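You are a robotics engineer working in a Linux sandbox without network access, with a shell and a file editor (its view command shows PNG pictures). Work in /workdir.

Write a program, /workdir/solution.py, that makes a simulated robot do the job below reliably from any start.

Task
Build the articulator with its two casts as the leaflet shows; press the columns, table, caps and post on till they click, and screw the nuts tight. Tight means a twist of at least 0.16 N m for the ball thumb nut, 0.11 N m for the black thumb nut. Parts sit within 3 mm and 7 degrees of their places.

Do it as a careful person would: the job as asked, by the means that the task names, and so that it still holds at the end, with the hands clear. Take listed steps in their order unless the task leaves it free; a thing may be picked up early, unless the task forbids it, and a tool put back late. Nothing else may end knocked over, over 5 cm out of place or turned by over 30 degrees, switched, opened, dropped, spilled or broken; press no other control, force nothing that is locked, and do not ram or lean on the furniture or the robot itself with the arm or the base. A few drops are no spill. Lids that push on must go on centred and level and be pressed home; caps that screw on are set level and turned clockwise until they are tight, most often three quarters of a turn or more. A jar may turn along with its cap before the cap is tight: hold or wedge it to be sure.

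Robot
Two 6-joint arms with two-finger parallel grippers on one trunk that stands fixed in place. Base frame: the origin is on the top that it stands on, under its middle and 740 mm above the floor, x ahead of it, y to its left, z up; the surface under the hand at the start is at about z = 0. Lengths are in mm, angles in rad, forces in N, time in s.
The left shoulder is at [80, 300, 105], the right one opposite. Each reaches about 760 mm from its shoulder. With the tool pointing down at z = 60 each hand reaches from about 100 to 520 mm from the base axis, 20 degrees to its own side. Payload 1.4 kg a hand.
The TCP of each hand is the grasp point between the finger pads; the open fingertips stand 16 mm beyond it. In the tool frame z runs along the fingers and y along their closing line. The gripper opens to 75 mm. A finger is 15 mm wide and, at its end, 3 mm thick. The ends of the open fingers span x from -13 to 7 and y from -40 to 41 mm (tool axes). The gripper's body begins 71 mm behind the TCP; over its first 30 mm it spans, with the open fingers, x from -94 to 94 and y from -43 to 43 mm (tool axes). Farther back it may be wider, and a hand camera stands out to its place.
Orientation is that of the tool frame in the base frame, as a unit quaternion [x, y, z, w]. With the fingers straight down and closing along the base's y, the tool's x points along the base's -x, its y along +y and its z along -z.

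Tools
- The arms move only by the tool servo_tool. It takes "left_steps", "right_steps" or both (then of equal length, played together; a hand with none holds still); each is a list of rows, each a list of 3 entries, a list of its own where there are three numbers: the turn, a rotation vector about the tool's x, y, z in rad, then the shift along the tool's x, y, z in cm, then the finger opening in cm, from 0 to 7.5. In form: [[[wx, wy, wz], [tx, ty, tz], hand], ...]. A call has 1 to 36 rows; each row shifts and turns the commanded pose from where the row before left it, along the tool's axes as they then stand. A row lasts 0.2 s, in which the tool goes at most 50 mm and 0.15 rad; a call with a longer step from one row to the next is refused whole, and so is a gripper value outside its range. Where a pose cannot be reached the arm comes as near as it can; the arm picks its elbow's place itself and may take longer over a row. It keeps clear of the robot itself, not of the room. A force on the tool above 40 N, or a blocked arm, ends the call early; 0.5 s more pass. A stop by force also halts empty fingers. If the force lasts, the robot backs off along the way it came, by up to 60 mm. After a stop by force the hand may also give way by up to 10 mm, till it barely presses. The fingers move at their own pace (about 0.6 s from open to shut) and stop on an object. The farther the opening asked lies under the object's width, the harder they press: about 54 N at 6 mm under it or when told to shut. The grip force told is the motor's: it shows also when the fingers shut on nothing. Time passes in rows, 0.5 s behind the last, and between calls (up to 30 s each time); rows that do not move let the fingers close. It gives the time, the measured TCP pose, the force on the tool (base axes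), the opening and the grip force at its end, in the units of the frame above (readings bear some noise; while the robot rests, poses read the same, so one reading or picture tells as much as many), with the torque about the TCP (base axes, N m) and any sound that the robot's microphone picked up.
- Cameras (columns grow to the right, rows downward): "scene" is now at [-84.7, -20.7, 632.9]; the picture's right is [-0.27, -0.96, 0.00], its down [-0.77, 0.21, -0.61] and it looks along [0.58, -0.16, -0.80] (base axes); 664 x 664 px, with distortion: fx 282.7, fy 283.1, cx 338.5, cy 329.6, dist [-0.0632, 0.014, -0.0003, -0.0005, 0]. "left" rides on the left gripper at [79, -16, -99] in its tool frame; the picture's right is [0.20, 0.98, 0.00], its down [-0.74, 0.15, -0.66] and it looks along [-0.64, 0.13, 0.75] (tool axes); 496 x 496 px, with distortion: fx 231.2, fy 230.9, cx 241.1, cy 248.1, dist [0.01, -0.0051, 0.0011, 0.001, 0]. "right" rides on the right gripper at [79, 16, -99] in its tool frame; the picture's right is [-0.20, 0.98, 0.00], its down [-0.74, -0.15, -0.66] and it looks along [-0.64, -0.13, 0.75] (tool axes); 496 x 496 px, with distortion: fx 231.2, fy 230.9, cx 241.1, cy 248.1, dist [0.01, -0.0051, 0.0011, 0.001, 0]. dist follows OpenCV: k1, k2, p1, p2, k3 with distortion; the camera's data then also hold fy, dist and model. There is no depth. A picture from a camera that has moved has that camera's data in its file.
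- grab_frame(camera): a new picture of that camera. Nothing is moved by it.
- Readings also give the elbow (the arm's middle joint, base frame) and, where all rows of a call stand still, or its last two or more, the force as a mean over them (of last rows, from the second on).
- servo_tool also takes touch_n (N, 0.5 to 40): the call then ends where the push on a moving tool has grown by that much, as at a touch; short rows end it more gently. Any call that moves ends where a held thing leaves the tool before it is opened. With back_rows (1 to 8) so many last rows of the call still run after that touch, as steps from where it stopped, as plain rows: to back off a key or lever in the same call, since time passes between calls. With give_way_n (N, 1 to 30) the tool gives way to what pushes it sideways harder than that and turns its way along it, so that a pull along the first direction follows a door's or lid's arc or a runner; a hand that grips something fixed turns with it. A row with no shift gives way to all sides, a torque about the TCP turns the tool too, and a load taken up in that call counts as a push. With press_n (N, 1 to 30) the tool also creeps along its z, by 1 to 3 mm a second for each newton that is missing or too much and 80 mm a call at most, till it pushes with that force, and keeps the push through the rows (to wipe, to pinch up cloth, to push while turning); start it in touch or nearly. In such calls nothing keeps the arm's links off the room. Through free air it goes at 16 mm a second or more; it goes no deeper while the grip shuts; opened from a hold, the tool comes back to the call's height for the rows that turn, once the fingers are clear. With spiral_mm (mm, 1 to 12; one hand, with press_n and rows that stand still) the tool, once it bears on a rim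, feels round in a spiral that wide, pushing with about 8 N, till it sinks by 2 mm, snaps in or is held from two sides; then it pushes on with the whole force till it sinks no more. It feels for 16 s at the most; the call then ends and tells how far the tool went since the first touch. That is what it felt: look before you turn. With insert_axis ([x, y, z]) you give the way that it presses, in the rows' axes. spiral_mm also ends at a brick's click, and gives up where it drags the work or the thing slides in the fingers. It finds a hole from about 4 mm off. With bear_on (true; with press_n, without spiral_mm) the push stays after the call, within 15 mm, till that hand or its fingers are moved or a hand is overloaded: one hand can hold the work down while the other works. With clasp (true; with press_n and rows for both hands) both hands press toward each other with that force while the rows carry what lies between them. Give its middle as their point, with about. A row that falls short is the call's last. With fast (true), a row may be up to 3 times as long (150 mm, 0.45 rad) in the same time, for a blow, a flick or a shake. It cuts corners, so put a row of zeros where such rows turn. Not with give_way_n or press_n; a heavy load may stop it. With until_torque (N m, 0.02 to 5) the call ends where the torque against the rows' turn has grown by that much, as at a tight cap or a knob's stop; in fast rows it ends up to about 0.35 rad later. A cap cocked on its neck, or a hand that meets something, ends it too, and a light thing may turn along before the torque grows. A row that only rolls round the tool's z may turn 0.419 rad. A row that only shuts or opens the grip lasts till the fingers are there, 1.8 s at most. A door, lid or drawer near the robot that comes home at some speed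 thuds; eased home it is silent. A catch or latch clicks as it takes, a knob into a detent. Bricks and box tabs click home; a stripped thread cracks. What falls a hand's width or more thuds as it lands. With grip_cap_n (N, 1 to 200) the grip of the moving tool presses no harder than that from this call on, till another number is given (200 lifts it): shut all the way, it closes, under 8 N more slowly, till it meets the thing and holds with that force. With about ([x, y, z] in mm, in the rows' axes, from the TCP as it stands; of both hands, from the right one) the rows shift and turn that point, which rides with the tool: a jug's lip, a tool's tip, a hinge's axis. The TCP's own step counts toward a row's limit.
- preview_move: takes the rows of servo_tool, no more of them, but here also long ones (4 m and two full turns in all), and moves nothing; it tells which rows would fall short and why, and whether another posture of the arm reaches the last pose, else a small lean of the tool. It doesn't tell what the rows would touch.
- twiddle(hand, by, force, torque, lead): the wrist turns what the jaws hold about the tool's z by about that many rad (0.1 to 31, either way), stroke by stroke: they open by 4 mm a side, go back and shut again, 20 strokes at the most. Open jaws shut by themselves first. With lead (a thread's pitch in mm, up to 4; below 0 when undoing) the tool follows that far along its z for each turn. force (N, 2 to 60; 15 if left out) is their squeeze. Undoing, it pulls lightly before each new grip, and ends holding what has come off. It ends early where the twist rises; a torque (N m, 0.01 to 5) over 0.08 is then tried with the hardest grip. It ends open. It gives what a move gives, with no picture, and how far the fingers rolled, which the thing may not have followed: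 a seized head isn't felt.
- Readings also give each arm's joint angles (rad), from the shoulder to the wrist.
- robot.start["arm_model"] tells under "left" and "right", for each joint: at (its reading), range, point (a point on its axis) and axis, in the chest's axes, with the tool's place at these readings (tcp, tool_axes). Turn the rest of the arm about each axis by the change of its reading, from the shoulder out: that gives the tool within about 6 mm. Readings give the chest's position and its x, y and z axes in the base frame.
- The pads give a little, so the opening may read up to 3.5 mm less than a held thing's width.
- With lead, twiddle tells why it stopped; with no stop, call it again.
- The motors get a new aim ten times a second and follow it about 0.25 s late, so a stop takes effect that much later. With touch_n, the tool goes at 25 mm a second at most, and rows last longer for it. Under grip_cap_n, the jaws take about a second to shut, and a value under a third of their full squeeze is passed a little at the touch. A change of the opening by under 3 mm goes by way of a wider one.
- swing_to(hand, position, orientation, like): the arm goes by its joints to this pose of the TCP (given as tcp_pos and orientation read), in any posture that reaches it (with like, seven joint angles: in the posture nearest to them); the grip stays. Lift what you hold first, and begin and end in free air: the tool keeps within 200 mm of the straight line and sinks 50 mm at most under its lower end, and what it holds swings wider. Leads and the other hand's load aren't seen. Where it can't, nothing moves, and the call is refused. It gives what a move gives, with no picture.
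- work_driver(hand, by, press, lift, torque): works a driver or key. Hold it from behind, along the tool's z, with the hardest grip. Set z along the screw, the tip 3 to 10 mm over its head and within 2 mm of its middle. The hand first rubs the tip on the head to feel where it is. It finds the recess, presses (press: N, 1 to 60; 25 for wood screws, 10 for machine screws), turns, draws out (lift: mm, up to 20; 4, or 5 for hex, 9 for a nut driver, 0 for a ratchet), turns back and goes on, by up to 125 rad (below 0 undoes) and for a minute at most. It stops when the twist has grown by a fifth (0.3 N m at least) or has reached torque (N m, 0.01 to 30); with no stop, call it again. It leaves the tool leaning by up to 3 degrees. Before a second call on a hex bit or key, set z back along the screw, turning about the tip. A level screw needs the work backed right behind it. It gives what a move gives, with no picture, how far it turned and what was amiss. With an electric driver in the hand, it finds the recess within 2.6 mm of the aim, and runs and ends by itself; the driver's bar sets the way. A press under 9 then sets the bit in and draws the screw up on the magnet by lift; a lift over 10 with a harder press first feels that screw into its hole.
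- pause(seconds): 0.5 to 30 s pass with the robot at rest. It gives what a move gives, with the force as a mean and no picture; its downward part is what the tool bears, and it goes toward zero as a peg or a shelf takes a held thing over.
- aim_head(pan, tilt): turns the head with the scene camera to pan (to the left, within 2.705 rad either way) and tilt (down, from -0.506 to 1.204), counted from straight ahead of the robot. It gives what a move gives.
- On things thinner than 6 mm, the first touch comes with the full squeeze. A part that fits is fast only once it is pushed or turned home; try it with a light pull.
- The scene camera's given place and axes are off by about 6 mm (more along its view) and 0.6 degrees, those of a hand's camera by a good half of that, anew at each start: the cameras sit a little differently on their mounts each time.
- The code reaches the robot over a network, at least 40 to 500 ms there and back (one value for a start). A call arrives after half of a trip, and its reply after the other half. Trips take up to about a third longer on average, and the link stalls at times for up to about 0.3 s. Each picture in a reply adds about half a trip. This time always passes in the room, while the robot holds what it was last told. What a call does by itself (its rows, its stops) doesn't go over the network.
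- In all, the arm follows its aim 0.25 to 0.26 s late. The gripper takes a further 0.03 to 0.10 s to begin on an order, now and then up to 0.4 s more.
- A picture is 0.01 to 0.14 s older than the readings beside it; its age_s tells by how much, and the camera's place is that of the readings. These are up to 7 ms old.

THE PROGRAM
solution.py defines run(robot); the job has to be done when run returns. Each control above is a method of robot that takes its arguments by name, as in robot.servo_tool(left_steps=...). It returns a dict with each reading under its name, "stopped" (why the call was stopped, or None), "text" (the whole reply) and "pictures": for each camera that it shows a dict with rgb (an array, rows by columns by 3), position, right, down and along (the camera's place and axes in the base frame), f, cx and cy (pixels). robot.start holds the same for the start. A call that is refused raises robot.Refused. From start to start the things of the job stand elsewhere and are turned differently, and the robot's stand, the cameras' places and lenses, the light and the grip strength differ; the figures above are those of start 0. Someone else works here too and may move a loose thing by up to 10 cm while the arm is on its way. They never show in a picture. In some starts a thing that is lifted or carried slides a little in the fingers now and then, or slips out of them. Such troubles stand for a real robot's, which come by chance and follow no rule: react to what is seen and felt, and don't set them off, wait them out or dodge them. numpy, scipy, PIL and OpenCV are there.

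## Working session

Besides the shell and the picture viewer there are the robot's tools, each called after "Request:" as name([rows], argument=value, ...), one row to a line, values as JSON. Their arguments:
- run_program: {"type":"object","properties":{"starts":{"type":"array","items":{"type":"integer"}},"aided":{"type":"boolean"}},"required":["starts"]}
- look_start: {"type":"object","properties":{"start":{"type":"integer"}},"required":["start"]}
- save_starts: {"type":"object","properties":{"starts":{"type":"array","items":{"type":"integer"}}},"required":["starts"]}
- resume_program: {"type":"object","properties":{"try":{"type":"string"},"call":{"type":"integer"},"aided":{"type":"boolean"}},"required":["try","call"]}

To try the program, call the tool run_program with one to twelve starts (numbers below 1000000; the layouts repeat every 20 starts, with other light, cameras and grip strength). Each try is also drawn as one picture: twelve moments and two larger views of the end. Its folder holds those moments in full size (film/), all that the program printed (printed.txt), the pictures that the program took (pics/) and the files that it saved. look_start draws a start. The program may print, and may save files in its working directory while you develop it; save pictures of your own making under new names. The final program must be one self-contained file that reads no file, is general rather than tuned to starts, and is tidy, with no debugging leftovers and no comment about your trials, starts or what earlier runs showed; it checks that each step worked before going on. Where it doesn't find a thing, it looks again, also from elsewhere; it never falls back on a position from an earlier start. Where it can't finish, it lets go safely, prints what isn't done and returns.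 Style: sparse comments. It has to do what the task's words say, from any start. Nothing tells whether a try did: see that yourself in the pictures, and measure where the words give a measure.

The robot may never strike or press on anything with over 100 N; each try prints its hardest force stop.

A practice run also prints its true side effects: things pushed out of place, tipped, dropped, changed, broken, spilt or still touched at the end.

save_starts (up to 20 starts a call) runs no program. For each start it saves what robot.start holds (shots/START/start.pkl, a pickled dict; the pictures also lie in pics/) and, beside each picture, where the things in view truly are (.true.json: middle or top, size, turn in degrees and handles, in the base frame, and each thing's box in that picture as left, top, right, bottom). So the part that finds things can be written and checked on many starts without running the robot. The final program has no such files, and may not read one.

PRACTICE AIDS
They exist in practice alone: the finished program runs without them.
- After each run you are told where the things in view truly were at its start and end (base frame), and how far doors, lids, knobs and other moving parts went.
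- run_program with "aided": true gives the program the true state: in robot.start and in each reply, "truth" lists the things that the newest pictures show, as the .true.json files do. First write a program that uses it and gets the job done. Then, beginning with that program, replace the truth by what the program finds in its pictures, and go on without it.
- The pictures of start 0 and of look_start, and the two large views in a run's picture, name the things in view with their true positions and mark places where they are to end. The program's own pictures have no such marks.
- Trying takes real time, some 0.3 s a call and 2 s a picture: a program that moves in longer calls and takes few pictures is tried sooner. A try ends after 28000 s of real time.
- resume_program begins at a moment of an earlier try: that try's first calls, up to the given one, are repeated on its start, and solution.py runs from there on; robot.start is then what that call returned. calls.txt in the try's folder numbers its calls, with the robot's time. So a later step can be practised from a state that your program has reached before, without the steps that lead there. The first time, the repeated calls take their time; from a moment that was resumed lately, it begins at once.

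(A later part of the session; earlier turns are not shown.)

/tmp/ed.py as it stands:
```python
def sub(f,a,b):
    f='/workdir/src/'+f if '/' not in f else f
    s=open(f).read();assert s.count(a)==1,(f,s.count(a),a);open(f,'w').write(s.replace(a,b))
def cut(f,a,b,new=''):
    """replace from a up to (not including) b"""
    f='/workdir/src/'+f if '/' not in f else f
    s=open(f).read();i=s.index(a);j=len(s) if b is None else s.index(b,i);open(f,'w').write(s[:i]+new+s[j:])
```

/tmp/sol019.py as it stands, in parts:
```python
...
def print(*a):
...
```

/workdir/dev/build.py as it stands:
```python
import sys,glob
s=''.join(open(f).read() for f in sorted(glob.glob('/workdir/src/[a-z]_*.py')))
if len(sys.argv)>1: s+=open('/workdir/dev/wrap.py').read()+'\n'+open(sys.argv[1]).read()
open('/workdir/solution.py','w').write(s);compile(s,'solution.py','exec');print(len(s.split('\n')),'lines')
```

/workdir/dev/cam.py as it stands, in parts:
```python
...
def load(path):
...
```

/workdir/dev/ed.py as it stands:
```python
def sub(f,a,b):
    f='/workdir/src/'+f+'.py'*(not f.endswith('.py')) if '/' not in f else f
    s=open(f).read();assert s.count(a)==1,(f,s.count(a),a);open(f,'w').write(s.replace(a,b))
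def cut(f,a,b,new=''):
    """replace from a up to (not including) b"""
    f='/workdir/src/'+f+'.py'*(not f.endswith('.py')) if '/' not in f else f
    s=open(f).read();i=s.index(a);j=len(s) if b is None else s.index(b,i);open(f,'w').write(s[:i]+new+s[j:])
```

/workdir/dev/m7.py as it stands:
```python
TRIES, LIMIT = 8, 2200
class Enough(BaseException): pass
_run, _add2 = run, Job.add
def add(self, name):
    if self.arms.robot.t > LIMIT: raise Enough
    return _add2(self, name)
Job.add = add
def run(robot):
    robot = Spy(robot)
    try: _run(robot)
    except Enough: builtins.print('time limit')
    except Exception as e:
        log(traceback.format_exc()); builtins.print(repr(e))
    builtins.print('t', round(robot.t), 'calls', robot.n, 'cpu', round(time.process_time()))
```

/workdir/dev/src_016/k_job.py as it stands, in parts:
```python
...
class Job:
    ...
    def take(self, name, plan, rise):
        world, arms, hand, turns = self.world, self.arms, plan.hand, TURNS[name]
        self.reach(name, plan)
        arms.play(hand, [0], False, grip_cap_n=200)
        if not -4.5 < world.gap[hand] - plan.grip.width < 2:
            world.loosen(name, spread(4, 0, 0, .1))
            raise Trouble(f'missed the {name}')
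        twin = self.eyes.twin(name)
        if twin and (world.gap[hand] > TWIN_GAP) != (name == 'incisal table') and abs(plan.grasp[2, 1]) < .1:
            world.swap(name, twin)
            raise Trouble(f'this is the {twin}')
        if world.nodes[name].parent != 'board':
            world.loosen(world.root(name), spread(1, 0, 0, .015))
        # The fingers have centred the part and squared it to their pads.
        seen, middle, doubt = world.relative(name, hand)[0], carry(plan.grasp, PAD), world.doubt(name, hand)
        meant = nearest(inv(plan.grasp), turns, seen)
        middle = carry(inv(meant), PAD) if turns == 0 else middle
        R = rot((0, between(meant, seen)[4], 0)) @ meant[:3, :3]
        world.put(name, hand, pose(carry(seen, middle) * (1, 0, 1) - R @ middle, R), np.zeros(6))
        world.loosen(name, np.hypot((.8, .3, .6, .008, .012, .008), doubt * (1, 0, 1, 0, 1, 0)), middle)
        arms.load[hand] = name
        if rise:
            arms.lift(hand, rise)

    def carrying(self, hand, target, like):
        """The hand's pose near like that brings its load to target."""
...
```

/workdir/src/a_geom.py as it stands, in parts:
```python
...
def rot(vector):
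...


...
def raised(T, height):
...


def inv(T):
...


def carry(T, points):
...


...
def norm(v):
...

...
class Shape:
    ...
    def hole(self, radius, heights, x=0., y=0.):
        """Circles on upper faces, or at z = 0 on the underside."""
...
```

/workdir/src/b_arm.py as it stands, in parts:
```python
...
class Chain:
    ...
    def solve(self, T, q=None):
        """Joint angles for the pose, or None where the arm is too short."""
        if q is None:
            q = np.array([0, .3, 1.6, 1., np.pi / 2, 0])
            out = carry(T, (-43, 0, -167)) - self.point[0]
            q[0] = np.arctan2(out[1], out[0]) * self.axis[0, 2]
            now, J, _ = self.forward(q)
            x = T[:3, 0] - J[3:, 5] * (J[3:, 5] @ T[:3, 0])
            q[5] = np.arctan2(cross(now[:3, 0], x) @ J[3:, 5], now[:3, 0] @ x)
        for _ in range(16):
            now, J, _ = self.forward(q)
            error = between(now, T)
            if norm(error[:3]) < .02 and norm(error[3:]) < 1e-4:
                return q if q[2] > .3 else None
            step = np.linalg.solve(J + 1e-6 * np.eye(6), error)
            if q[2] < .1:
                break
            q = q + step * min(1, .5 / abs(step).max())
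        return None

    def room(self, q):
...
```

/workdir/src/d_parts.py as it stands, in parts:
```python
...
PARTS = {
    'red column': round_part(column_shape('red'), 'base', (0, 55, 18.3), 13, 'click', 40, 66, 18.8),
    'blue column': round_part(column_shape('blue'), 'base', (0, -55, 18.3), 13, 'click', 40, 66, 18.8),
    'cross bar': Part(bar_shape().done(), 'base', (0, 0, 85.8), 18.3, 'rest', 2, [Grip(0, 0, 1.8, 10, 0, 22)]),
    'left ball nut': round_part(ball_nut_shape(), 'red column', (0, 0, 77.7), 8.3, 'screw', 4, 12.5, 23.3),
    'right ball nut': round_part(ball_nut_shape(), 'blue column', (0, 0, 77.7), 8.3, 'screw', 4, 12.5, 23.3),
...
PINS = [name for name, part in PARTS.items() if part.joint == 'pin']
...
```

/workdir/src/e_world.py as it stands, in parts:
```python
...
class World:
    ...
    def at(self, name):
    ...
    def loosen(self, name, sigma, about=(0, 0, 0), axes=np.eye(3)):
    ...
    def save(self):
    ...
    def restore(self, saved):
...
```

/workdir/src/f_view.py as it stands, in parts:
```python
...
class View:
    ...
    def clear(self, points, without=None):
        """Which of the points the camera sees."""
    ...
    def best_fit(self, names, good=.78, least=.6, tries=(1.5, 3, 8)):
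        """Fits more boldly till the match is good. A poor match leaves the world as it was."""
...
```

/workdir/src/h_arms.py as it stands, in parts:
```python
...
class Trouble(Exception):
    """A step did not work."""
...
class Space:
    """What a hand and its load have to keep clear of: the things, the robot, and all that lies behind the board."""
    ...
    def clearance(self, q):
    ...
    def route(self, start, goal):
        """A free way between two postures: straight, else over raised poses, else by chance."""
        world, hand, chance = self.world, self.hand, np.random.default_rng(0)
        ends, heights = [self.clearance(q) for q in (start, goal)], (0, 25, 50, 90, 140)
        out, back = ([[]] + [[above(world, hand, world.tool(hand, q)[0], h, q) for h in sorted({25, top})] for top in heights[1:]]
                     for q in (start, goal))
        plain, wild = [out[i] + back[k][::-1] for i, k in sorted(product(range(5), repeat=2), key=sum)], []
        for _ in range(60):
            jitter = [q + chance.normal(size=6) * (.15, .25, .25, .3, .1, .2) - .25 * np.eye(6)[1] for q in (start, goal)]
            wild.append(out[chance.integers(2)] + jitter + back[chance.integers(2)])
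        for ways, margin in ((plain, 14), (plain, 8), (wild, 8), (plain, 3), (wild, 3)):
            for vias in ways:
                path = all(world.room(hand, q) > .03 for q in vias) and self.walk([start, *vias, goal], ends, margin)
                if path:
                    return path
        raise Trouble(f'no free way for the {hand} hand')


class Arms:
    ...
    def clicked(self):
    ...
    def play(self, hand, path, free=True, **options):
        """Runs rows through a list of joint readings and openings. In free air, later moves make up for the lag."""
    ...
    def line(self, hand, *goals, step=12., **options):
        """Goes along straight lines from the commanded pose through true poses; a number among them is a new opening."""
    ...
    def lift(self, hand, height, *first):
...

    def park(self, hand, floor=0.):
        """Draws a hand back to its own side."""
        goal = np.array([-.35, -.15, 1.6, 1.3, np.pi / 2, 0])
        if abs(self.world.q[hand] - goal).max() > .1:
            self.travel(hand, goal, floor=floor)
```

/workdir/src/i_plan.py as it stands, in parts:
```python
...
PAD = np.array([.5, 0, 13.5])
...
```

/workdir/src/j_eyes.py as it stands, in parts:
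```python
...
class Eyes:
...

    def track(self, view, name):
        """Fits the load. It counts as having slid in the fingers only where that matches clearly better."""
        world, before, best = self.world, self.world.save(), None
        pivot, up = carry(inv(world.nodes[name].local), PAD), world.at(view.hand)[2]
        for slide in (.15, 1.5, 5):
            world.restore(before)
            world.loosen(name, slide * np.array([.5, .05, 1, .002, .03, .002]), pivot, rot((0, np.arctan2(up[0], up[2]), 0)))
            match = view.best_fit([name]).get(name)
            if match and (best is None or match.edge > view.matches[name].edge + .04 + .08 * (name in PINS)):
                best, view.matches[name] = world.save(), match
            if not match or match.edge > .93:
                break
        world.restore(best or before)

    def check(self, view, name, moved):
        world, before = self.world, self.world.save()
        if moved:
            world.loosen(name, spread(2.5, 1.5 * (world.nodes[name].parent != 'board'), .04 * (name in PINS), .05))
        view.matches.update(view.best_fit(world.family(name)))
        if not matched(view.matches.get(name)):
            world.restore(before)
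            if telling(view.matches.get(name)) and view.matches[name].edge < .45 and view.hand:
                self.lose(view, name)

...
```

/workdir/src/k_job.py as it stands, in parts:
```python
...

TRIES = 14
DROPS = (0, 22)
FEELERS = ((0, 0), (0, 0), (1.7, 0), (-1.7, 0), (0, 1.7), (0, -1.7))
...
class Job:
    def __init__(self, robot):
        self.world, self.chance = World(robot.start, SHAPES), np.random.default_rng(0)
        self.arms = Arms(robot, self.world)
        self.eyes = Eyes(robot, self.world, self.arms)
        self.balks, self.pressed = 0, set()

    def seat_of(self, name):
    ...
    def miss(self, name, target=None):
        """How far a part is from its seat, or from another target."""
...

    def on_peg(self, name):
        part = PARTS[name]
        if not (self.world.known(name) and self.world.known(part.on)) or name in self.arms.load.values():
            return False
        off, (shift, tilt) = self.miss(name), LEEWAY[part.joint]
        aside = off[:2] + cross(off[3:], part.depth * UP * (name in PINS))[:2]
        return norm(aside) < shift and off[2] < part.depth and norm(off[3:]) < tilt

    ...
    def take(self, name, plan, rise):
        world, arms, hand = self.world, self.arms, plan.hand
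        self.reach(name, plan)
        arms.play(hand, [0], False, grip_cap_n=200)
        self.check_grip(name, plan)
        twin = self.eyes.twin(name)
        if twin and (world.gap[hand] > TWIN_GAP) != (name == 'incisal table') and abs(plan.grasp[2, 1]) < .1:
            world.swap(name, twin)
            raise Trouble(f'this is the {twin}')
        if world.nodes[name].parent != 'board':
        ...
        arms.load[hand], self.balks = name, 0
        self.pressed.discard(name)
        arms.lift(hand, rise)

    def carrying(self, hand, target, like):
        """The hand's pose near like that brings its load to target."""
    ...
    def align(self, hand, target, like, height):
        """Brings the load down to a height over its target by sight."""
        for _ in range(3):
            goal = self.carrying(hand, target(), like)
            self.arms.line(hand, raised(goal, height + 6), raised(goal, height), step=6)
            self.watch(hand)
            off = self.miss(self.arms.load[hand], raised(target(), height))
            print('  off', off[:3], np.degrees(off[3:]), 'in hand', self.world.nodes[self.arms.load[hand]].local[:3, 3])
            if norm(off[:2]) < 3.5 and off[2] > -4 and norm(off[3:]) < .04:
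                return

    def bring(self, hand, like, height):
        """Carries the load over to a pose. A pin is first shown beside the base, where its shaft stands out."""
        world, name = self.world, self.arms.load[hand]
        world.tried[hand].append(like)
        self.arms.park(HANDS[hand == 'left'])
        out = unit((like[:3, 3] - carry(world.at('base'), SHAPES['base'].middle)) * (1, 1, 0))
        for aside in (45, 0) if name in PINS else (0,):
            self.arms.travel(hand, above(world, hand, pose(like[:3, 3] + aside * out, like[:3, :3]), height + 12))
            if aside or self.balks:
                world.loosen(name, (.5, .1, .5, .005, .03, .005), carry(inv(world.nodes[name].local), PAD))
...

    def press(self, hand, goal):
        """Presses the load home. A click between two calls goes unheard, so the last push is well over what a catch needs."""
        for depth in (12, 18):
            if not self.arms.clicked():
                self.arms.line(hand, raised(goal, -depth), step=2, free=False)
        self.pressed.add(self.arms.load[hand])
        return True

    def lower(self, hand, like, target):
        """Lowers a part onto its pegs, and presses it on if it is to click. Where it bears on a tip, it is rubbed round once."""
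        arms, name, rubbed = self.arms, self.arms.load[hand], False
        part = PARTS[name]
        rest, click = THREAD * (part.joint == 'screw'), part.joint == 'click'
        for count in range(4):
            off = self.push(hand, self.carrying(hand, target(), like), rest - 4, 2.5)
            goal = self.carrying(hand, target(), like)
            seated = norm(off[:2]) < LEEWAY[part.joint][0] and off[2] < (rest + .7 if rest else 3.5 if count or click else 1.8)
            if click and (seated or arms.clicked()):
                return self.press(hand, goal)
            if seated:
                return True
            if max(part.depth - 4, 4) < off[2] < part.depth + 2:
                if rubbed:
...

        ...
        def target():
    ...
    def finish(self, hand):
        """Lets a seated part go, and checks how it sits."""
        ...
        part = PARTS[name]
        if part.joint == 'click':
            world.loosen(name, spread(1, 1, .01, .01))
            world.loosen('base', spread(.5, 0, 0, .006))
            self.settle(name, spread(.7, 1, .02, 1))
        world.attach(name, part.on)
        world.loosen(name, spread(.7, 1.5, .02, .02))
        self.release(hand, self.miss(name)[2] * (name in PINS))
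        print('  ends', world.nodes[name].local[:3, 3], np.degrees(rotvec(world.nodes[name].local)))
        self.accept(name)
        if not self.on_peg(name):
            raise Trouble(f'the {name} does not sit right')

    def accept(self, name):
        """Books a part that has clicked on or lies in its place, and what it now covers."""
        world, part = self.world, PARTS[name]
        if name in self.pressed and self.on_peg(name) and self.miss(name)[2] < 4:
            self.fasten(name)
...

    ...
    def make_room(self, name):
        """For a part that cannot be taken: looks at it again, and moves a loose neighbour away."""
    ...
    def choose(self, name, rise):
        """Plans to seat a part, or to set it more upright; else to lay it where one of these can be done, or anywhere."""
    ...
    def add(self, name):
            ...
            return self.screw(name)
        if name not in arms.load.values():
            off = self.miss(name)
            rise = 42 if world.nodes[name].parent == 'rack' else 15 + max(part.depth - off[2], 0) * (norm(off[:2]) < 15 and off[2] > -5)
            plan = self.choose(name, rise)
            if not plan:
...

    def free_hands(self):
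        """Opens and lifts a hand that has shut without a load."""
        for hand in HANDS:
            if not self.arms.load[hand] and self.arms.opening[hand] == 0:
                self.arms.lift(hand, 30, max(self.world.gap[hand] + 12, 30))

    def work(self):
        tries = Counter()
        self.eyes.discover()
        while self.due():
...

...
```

```bash
cd /workdir && python3 - <<'E'
import pickle,numpy as np,collections
R=pickle.load(open('/tmp/t1.pkl','rb'))
by=collections.defaultdict(list)
for s,n,name,res in R:
    if res[0][0]: by[name].append(res[0][0])
for k,v in by.items():
    v=np.array(v);print(f'{k:16s} n{len(v):3d} edge p5/50',np.percentile(v[:,0],[5,50]).round(2),'len',np.percentile(v[:,1],[5,50]).round(),'share',np.percentile(v[:,3],[0,5,25,50]).round(2))
print('accepted slides')
for s,n,name,res in R:
    if not res[0][0] or res[0][0][0]>.93: continue
    best=0
    for k in (1,2):
        if res[k][0] and res[k][0][0]>res[best][0][0]+.04+.08*('pin' in name): best=k
        if not res[k][0] or res[k][0][0]>.93: break
    if best or res[0][1]>2 or res[0][2]>2.5: print(s,n,name,'k',best,'edge %.2f>%.2f len %.0f>%.0f sh %.2f>%.2f tint %.2f>%.2f move %.1f turn %.1f'%(res[0][0][0],res[best][0][0],res[0][0][1],res[best][0][1],res[0][0][3],res[best][0][3],res[0][0][2],res[best][0][2],res[best][1],res[best][2]))
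E
```

```text
red column       n 24 edge p5/50 [0.77 0.86] len [203. 211.] share [0.61 0.61 0.63 0.64]
blue column      n 27 edge p5/50 [0.82 0.93] len [231. 239.] share [0.63 0.63 0.65 0.66]
cross bar        n 36 edge p5/50 [0.86 0.92] len [489. 526.] share [0.67 0.67 0.7  0.72]
left ball nut    n 37 edge p5/50 [0.82 0.89] len [206. 218.] share [0.63 0.63 0.66 0.66]
right ball nut   n 43 edge p5/50 [0.86 0.9 ] len [196. 207.] share [0.64 0.65 0.68 0.68]
green plate      n 36 edge p5/50 [0.98 1.  ] len [400. 419.] share [0.9  0.91 0.91 0.91]
incisal table    n 24 edge p5/50 [0.81 0.89] len [192. 203.] share [0.62 0.63 0.65 0.66]
lower cast       n 39 edge p5/50 [0.88 0.96] len [255. 424.] share [0.47 0.47 0.54 0.55]
wax bite         n 37 edge p5/50 [0.9  0.95] len [317. 336.] share [0.79 0.79 0.83 0.84]
upper cast       n 39 edge p5/50 [0.94 0.98] len [539. 581.] share [0.65 0.65 0.68 0.69]
orange plate     n 41 edge p5/50 [0.85 0.93] len [469. 491.] share [0.81 0.81 0.84 0.85]
upper frame      n 36 edge p5/50 [0.83 0.89] len [855. 971.] share [0.45 0.46 0.49 0.52]
black nut        n 36 edge p5/50 [0.84 0.93] len [157. 167.] share [0.58 0.58 0.63 0.64]
post             n 26 edge p5/50 [0.8  0.93] len [81. 88.] share [0.42 0.42 0.45 0.47]
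left teal cap    n 35 edge p5/50 [0.92 0.97] len [ 98. 111.] share [0.54 0.54 0.61 0.63]
right teal cap   n 29 edge p5/50 [0.96 0.99] len [101. 109.] share [0.55 0.57 0.58 0.6 ]
incisal pin      n 72 edge p5/50 [0.91 0.97] len [233. 279.] share [0.52 0.54 0.57 0.61]
left lock pin    n 66 edge p5/50 [0.7 0.9] len [ 37. 118.] share [0.12 0.17 0.39 0.51]
right lock pin   n 85 edge p5/50 [0.51 0.86] len [ 32. 129.] share [0.11 0.15 0.42 0.52]
red cap          n 26 edge p5/50 [0.84 0.97] len [66. 75.] share [0.35 0.36 0.39 0.41]
accepted slides
48 44 blue column k 1 edge 0.86>0.94 len 251>251 sh 0.67>0.67 tint 0.92>0.95 move 0.9 turn 1.7
48 228 lower cast k 2 edge 0.88>0.94 len 255>270 sh 0.47>0.50 tint 0.96>0.94 move 2.5 turn 1.7
48 387 post k 1 edge 0.81>1.00 len 91>91 sh 0.47>0.47 tint 0.71>0.68 move 0.6 turn 3.0
49 63 cross bar k 2 edge 0.84>0.89 len 507>504 sh 0.70>0.69 tint 0.92>0.91 move 0.0 turn 0.4
49 368 post k 1 edge 0.79>0.85 len 81>81 sh 0.42>0.42 tint 0.74>0.73 move 1.2 turn 3.0
49 475 right lock pin k 2 edge 0.54>0.89 len 42>39 sh 0.21>0.21 tint 0.02>0.03 move 0.9 turn 7.0
50 42 blue column k 1 edge 0.81>0.87 len 229>230 sh 0.63>0.63 tint 0.94>0.95 move 1.7 turn 2.1
50 371 post k 1 edge 0.85>0.95 len 89>88 sh 0.47>0.47 tint 0.64>0.63 move 1.0 turn 2.8
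50 466 right lock pin k 1 edge 0.49>0.91 len 33>30 sh 0.17>0.16 tint 0.01>0.01 move 0.4 turn 3.4
51 281 orange plate k 2 edge 0.83>0.88 len 496>481 sh 0.84>0.82 tint 0.82>0.78 move 0.1 turn 0.3
51 368 post k 1 edge 0.87>0.93 len 87>88 sh 0.47>0.47 tint 0.86>0.83 move 0.8 turn 2.2
52 27 red column k 2 edge 0.80>0.85 len 213>210 sh 0.63>0.63 tint 0.76>0.75 move 3.1 turn 2.3
52 322 upper frame k 1 edge 0.88>0.93 len 1072>1089 sh 0.56>0.57 tint 0.94>0.94 move 0.2 turn 1.0
52 397 post k 2 edge 0.85>1.00 len 88>84 sh 0.45>0.44 tint 0.72>0.89 move 1.1 turn 3.3
52 471 left lock pin k 1 edge 0.71>0.96 len 47>47 sh 0.21>0.21 tint 0.05>0.05 move 0.1 turn 1.8
53 42 blue column k 1 edge 0.87>0.94 len 235>235 sh 0.65>0.65 tint 0.89>0.92 move 1.2 turn 2.4
53 370 post k 2 edge 0.85>0.90 len 83>85 sh 0.44>0.46 tint 0.66>0.86 move 0.9 turn 3.8
53 446 left lock pin k 1 edge 0.66>0.81 len 42>29 sh 0.18>0.12 tint 0.03>0.03 move 0.3 turn 1.5
53 463 right lock pin k 2 edge 0.74>0.96 len 95>92 sh 0.37>0.37 tint 0.43>0.46 move 0.3 turn 3.7
53 469 right lock pin k 1 edge 0.55>0.82 len 30>27 sh 0.14>0.13 tint 0.01>0.01 move 0.4 turn 2.8
54 42 blue column k 1 edge 0.88>0.95 len 234>230 sh 0.67>0.65 tint 0.91>0.92 move 1.6 turn 1.8
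54 313 orange plate k 1 edge 0.85>0.99 len 478>393 sh 0.89>0.87 tint 0.69>0.69 move 0.6 turn 4.0
54 413 post k 1 edge 0.82>0.97 len 82>79 sh 0.45>0.43 tint 0.76>0.74 move 0.7 turn 3.0
54 510 right lock pin k 1 edge 0.51>0.97 len 35>31 sh 0.17>0.15 tint 0.01>0.01 move 0.4 turn 3.6
55 42 blue column k 1 edge 0.84>0.92 len 236>237 sh 0.65>0.65 tint 0.91>0.92 move 1.2 turn 2.2
55 256 wax bite k 1 edge 0.58>0.91 len 330>326 sh 0.86>0.86 tint 0.77>0.76 move 0.3 turn 1.8
55 317 upper frame k 2 edge 0.84>0.89 len 944>935 sh 0.49>0.49 tint 0.95>0.95 move 0.5 turn 0.3
55 499 right lock pin k 2 edge 0.46>0.95 len 29>30 sh 0.13>0.17 tint 0.01>0.01 move 0.6 turn 5.7
56 240 lower cast k 1 edge 0.71>0.92 len 383>387 sh 0.56>0.56 tint 0.87>0.87 move 0.5 turn 1.8
56 369 post k 1 edge 0.78>0.92 len 88>88 sh 0.45>0.45 tint 0.70>0.69 move 0.8 turn 2.9
56 462 right lock pin k 2 edge 0.47>1.00 len 32>27 sh 0.15>0.12 tint 0.01>0.01 move 0.7 turn 5.4
57 42 blue column k 1 edge 0.80>0.88 len 248>248 sh 0.66>0.66 tint 0.92>0.94 move 1.6 turn 2.3
57 61 cross bar k 2 edge 0.90>0.94 len 498>479 sh 0.71>0.68 tint 0.91>0.91 move 0.5 turn 0.7
57 369 post k 1 edge 0.87>0.92 len 100>96 sh 0.49>0.47 tint 0.75>0.73 move 0.4 turn 3.3
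57 445 left lock pin k 2 edge 0.51>0.84 len 29>49 sh 0.13>0.22 tint 0.02>0.01 move 14.4 turn 2.5
58 29 red column k 2 edge 0.76>0.81 len 228>229 sh 0.66>0.66 tint 0.73>0.74 move 1.0 turn 0.1
58 42 blue column k 2 edge 0.84>0.94 len 259>260 sh 0.67>0.68 tint 0.92>0.95 move 2.1 turn 3.1
58 374 post k 1 edge 0.89>1.00 len 96>94 sh 0.47>0.47 tint 0.69>0.68 move 0.4 turn 3.8
58 479 right lock pin k 1 edge 0.51>0.96 len 31>31 sh 0.15>0.15 tint 0.02>0.02 move 0.4 turn 4.0
59 27 red column k 1 edge 0.87>0.91 len 202>205 sh 0.62>0.62 tint 0.78>0.78 move 1.2 turn 0.7
59 73 left ball nut k 2 edge 0.73>0.92 len 232>224 sh 0.71>0.69 tint 0.75>0.73 move 3.9 turn 1.7
59 438 left lock pin k 0 edge 0.93>0.93 len 115>115 sh 0.49>0.49 tint 0.54>0.54 move 2.0 turn 1.2
59 480 red cap k 2 edge 0.80>0.96 len 67>66 sh 0.37>0.36 tint 0.59>0.59 move 0.9 turn 2.5
59 482 red cap k 2 edge 0.84>0.93 len 66>68 sh 0.35>0.38 tint 0.58>0.56 move 1.5 turn 5.7
59 484 red cap k 2 edge 0.89>1.00 len 68>65 sh 0.38>0.36 tint 0.53>0.58 move 1.4 turn 5.5
59 486 red cap k 2 edge 0.87>0.93 len 66>66 sh 0.35>0.36 tint 0.60>0.57 move 1.3 turn 5.6
```

```bash
cd /workdir && cat /tmp/c1.py | head -30; python3 /tmp/c1.py 019 | cut -c1-220 | head -100
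```

```text
import re,glob,sys
CL=['red column','blue column','incisal table','post','left teal cap','right teal cap','red cap']
for f in sorted(glob.glob('runs/%s_start*/log.txt'%sys.argv[1])):
    cur=None; out=[]
    for l in open(f):
        l=re.sub(' +',' ',l.strip())
        if l.startswith('ADD '):
            cur=l[4:]
            if cur in CL: out.append('| '+cur[:7]+':')
        elif cur in CL:
            m=re.match(r'(\d+) t\d+ .*?F \[.*?, .*?, (.*?)\].*gap \S+ \S+(.*)',l)
            if l.startswith('seen'):
                v=re.findall(r'-?[\d.]+',l); out.append('seen%.1f'%float(v[2]))
            elif m and ('touch_n' in l or float(m.group(2))>12 or re.search('snap|click',l)):
                out.append(('T' if 'touch_n' in l else 'P')+'%.0f'%float(m.group(2))+('*' if re.search('snap|click',l) else ''))
    print(f[5:16],' '.join(out))
019_start48 | red col: T9* seen-0.0 | blue co: T6* seen0.5 | incisal: T10* seen-0.7 | post: T9* seen0.1 | left te: T10 seen1.1 P22* | right t: T10 seen1.0 P21* | red cap: T14* seen-0.9
019_start49 | red col: T10* seen0.0 | blue co: T8* seen-0.2 | incisal: T7* seen-1.0 | post: T8* seen0.1 | left te: T10 seen1.6 P21* | right t: T13 seen1.0 P19* | red cap: T12* seen-0.4
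019_start50 | red col: T0* seen0.8 | blue co: T6* seen0.5 | incisal: | incisal: T7* seen-1.0 | post: T8* seen0.6 | left te: T9 seen1.1 P19* | right t: T10 seen1.1 P17* | red cap: T15* seen0.1
019_start51 | red col: T-2* seen-0.2 | blue co: T7* seen0.0 | incisal: T6* seen-0.6 | post: T7* seen0.1 | left te: T10 seen1.6 P21* | right t: T8 seen0.5 P22 P26 P-2* | red cap: T10* seen-0.5
019_start52 | red col: T4* seen-2.5 | blue co: T9* seen-0.4 | incisal: | incisal: T7* seen-0.9 | post: T8* seen-0.5 | left te: T10 seen1.2 P17* | right t: T12* seen-0.9 | red cap: T10 seen0.2 P17*
019_start53 | red col: T8* seen-0.4 | blue co: T3* seen-0.4 | incisal: | incisal: T4* seen-1.1 | post: T10* seen-0.6 | left te: T7 seen1.2 P20* | right t: T6 seen0.9 P18* | red cap: T14* seen-0.5
019_start54 | red col: T9* seen-0.1 | blue co: T5* seen-0.1 | incisal: T9* seen-0.2 | post: T9* seen-0.2 | left te: T9 seen1.0 P18* | right t: T12* seen-0.1 | red cap: T15* seen0.0
019_start55 | red col: T8* seen-0.2 | blue co: T6* seen0.2 | incisal: T10* seen-0.9 | post: T8* seen-0.4 | left te: T9 seen1.4 P19* | right t: T11* seen-0.7 | red cap: T8* seen-0.4
019_start56 | red col: T10* seen-0.2 | blue co: T6* seen0.7 | incisal: T-0* seen0.4 | post: T10* seen-0.0 | left te: T11 seen1.1 P20* | right t: T12* seen-0.9 | red cap: T13* seen-0.9
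019_start57 | red col: T8* seen-0.6 | blue co: T8* seen-0.6 | incisal: | incisal: T7* seen-1.0 | post: T8* seen-0.4 | left te: T9* seen-1.2 | right t: T7* seen-0.6
019_start58 | red col: T3* seen1.2 | blue co: T6* seen-0.0 | incisal: | incisal: T8* seen-1.0 | post: T11* seen0.1 | left te: T10 seen1.5 P20* | right t: T9* seen-0.8 | red cap: T14* seen-0.6
019_start59 | red col: T-1* seen0.9 | blue co: T4* seen-0.3 | incisal: T9* seen-0.3 | post: T8* seen-0.1 | left te: T10 seen1.4 P19* | right t: T12* seen-1.2 | red cap: T2 seen2.7 P25 P14*
```

```bash
cd /workdir && for r in 016 017 018 019; do echo $r; grep -H "slipped\|not where it was\|missed the\|lost its place\|has turned\|does not\|no way\|no room\|no place" runs/${r}_*/log.txt | sed -E 's/runs\/..._start//; s/\/log.txt//' | sort | uniq -c | awk '{$1=$1};1' | tr '\n' ';' ; echo; done
```

```text
016
1 20:the left ball nut does not sit right;1 20:the left ball nut slipped out of the left hand;1 20:the red column has lost its place;8 21:the incisal pin does not sit right;1 21:the right teal cap does not sit right;1 22:no way to take the right lock pin;3 22:the incisal pin does not sit right;1 22:the incisal pin slipped out of the right hand;1 22:the right lock pin does not go on;1 23:missed the lower cast;1 23:missed the right lock pin;2 23:no way to take the right lock pin;1 23:the green plate is not where it was;2 23:the incisal pin does not sit right;1 23:the incisal pin has lost its place;
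017
1 24:missed the left ball nut;2 24:the left ball nut is not where it was;1 24:the right ball nut does not sit right;5 25:missed the left ball nut;7 25:missed the right ball nut;2 26:the green plate is not where it was;1 27:the left ball nut is not where it was;1 28:the left ball nut is not where it was;6 29:missed the left ball nut;1 30:missed the right ball nut;2 31:missed the left ball nut;2 31:the left ball nut is not where it was;1 34:missed the left ball nut;6 35:missed the left ball nut;1 35:the left ball nut slipped out of the left hand;
018
1 36:the left ball nut is not where it was;1 37:the cross bar slipped out of the right hand;1 38:the incisal table is not where it was;1 40:the green plate slipped out of the right hand;1 40:the upper cast slipped out of the right hand;1 40:the wax bite is not where it was;1 42:the black nut does not sit right;1 42:the incisal table is not where it was;1 42:the upper frame has lost its place;1 43:the incisal table is not where it was;1 43:the lower cast slipped out of the right hand;1 43:the red column has lost its place;1 43:the upper frame slipped out of the right hand;1 43:the wax bite has lost its place;1 44:the left teal cap is not where it was;4 44:the red column has lost its place;
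019
1 48:the lower cast is not where it was;1 49:the right lock pin does not sit right;1 49:the right lock pin is not where it was;1 50:the incisal table is not where it was;1 52:the incisal table is not where it was;1 52:the left lock pin does not sit right;1 53:the incisal table is not where it was;1 54:the orange plate slipped out of the right hand;1 55:the wax bite has lost its place;2 55:the wax bite is not where it was;2 56:the lower cast is not where it was;1 57:the incisal table is not where it was;1 58:the green plate is not where it was;1 58:the incisal table is not where it was;
```

```bash
cd /workdir && cat > /tmp/e2.py <<'E'
exec(open('/workdir/dev/ed.py').read())
cut('j_eyes',"    def track(self, view, name):","    def check(self, view",'''    def track(self, view, name):
        """Fits the load unless it is mostly hidden. It counts as having slid in the fingers only where that matches clearly better."""
        world, before, best = self.world, self.world.save(), None
        pivot, up = carry(inv(world.nodes[name].local), PAD), world.at(view.hand)[2]
        for slide in (.15, 1.5, 5):
            world.restore(before)
            world.loosen(name, slide * np.array([.5, .05, 1, .002, .03, .002]), pivot, rot((0, np.arctan2(up[0], up[2]), 0)))
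            match = view.best_fit([name]).get(name)
            if not match or match.share < .28:
                break
            if best is None or match.edge > view.matches[name].edge + .03 + 6 / match.length + .05 * (name in PINS):
                best, view.matches[name] = world.save(), match
            if match.edge > .93:
                break
        world.restore(best or before)

''')
sub('h_arms',"""        raise Trouble(f'no free way for the {hand} hand')
""","""        return None
""")
sub('h_arms','''"""A free way between two postures: straight, else over raised poses, else by chance."""''','''"""A free way between two postures: straight, else over raised poses, else by chance; or None."""''')
sub('h_arms',"""                    return path
        return None""","""                    return [start, *path]
        return None""")
cut('h_arms',"        for _ in range(3):\n            space = Space(self.world","    def park(",'''        for _ in range(3):
            space = Space(self.world, hand, max(self.world.gap[hand], self.opening[hand]), self.load[hand], floor=floor)
            path = space.route(self.world.q[hand], goal)
            if not path:
                if space.clearance(self.world.q[hand]) > 3:
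                    break
                self.lift(hand, 25)
                continue
            stopped = self.play(hand, path[1:])['stopped']
            if not stopped:
                return
            if stopped != 'out of reach':
                passed = np.argmin([norm(q - self.world.q[hand]) for q in path])
                self.play(hand, path[max(passed - 1, 0)::-1][:3])
                raise Trouble(f'the {hand} hand is blocked')
        raise Trouble(f'no free way for the {hand} hand')

''')
sub('k_job',"TRIES = 14\n","TRIES, PRESSES = 14, 3\n")
sub('k_job',"self.balks, self.pressed = 0, set()","self.balks, self.presses = 0, Counter()")
sub('k_job',"""        self.pressed.discard(name)
        arms.lift(hand, rise)
""","""        if rise:
            self.presses[name] = 0
            arms.lift(hand, rise)
""")
cut('k_job',"    def press(self, hand, goal):","    def lower(self",'''    def press(self, hand, goal):
        """Presses the load home, harder if it was pressed before."""
        if not self.arms.clicked():
            self.arms.line(hand, raised(goal, -12 - 3 * self.presses[self.arms.load[hand]]), step=2, free=False)
        return True

    def press_again(self, name):
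        """Takes a part on its peg anew, for it may have been held askew."""
        plan = self.choose(name, 15)
        if not plan:
            return self.make_room(name)
        self.arms.heard.clear()
        self.take(name, plan, 0)
        self.press(plan.hand, self.carrying(plan.hand, self.seat_of(name), plan.pose))
        return self.finish(plan.hand)

''')
sub('k_job',"""            goal = self.carrying(hand, target(), like)
            seated = norm""","""            if click and arms.clicked():
                return True
            goal = self.carrying(hand, target(), like)
            seated = norm""")
sub('k_job',"""            if click and (seated or arms.clicked()):
                return self.press(hand, goal)
            if seated:
                return True
""","""            if seated:
                return not click or self.press(hand, goal)
""")
sub('k_job','''        """Presses the load home, harder if it was pressed before."""
        if not self.arms.clicked():
            self.arms.line(hand, raised(goal, -12 - 3 * self.presses[self.arms.load[hand]]), step=2, free=False)
''','''        """Presses the load home, harder if it was pressed before."""
        self.arms.line(hand, raised(goal, -12 - 3 * self.presses[self.arms.load[hand]]), step=2, free=False)
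''')
sub('k_job',"""        self.accept(name)
        if not self.on_peg(name):
            raise Trouble(f'the {name} does not sit right')
""","""        if part.joint == 'click':
            self.presses[name] += PRESSES if self.arms.clicked() else 1
        self.accept(name)
        if not self.on_peg(name):
            raise Trouble(f'the {name} does not sit right')
        if part.joint == 'click' and not self.arms.clicked():
            raise Trouble(f'no click was heard from the {name}')
""")
sub('k_job','''        """Books a part that has clicked on or lies in its place, and what it now covers."""''','''        """Books a part that has clicked on or lies in its place, and what it now covers.
        A click between two calls goes unheard, so a part that stays down after some hard presses counts too."""''')
sub('k_job',"if name in self.pressed and self.on_peg(name)","if self.presses[name] >= PRESSES and self.on_peg(name)")
sub('k_job',"""        if name not in arms.load.values():
            off = self.miss(name)
            rise = 42 if world.nodes[name].parent == 'rack' else 15 + max(part.depth - off[2], 0) * (norm(off[:2]) < 15 and off[2] > -5)
            plan""","""        if part.joint == 'click' and self.on_peg(name) and self.presses[name] < PRESSES:
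            return self.press_again(name)
        if name not in arms.load.values():
            rise = 42 if world.nodes[name].parent == 'rack' else 15 + self.engaged(name)
            plan""")
sub('k_job',"""    def on_peg(self, name):""",'''    def engaged(self, name):
        """How far a part reaches over its pegs or into its hole."""
        off = self.miss(name)
        return max(PARTS[name].depth - off[2], 0) * (norm(off[:2]) < 15 and off[2] > -5)

    def on_peg(self, name):''')
cut('k_job',"    def free_hands(self):","    def work(self",'''    def free_hands(self):
        """Draws a load off its pegs; opens and lifts a hand that has shut without a load."""
        for hand, load in self.arms.load.items():
            if load and self.engaged(load):
                self.arms.lift(hand, self.engaged(load) + 15)
            elif not load and self.arms.opening[hand] == 0:
                self.arms.lift(hand, 30, max(self.world.gap[hand] + 12, 30))

''')
E
python3 /tmp/e2.py && python3 dev/build.py dev/m7.py && time python3 dev/sim.py 0 | tail -5; cat dev/sim.py | head -80
```

```text
2347 lines
The articulator is built.
t 786 calls 305 cpu 20
cpu 19 sim 786
"""Offline smoke test: a kinematic robot without pictures (looks are skipped)."""
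import sys,os;os.environ['OMP_NUM_THREADS']='1'
os.makedirs('/tmp/sim_start'+sys.argv[1],exist_ok=True);os.chdir('/tmp/sim_start'+sys.argv[1])
exec(compile(open('/workdir/solution.py').read(),'solution.py','exec'))
class Fake:
    class Refused(Exception): pass
    def __init__(s,st):
        s.start=st;s.r={k:v for k,v in st.items() if k!='pictures'};s.T={h:pose(st[h+'_tcp_pos'],Rotation.from_quat(st[h+'_orientation']).as_matrix()) for h in HANDS};s.t=0
        s.ch={h:Chain(st['arm_model'][h],np.array(st['chest position'])) for h in HANDS};s.q={h:np.array(st[h+'_joint angles'])[Chain.JOINTS] for h in HANDS}
    def servo_tool(s,**k):
        for h in HANDS:
            rows=k.get(h+'_steps',[]);assert len(rows)<=36
            for w,t,g in rows:
                assert norm(w)<=.15*(3 if k.get('fast') else 1);assert norm(t)<=5*(3 if k.get('fast') else 1)
                s.T[h]=s.T[h]@pose(np.array(t)*10,rot(w));s.q[h]=s.ch[h].solve(s.T[h],s.q[h]);s.t+=.2
                assert s.ch[h].room(s.q[h])>-.02,s.q[h]
                s.r[h+'_finger_gap']=g*10 if g else WIDTH[0]
            q=np.insert(s.q[h],2,0);s.r.update({h+'_tcp_pos':s.T[h][:3,3].round(1).tolist(),h+'_orientation':Rotation.from_matrix(s.T[h][:3,:3]).as_quat().tolist(),h+'_joint angles':q.tolist()})
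        s.t+=.7;j=JOB[0];n=(j.due()+['post'])[0]
        for h in HANDS: s.r[h+'_moment']=[0,0,.4 if n in TIGHT and j.world.known(n) and j.miss(n)[2]<.7 else .09]
        return dict(s.r,time=s.t,stopped='torque grew' if 'until_torque' in k and j.miss(n)[2]<.7 else None,text='',heard='snap' if 'touch_n' in k else '')
    def twiddle(s,**k): return dict(s.r,time=s.t,stopped=None,text='')
WIDTH=[0]
_reach=Job.reach
def reach(self,name,plan): WIDTH[0]=plan.grip.width-1;return _reach(self,name,plan)
Job.reach=reach
class V: pass
def nolook(self,camera,unsure=()):
    w=self.world;n=self.arms.load.get(camera)
    if n and norm(JOB[0].miss(n)[:2])<3 and JOB[0].miss(n)[2]<THREAD*(PARTS[n].joint=='screw'):
        h=JOB[0].miss(n)[2]-THREAD*(PARTS[n].joint=='screw');self.arms.line(camera,raised(w.at(camera),-h))
    v=V();v.matches={n:Match(1,100,1,1) for n in SHAPES};return v
JOB=[];_i=Job.__init__
def init(s,r): _i(s,r);JOB.append(s)
Job.__init__=init
Eyes.look=nolook
Eyes.find=lambda *a:None
Eyes.discover=lambda self:prior(self.world)
t0=time.time();F=Fake(pickle.load(open(f'/workdir/shots/{sys.argv[1]}/start.pkl','rb')));run(F);builtins.print('cpu',round(time.time()-t0),'sim',round(F.t))
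real	0m19.716s
user	0m19.515s
sys	0m0.102s
```

```bash
cd /workdir && rm -rf dev/src_020 && cp -r src dev/src_020 && rm -rf runs/018_*/ov runs/018_*/snap; df -h . | tail -1
```

```text
/dev/vda        252G  5.5G   76G   7% /
```

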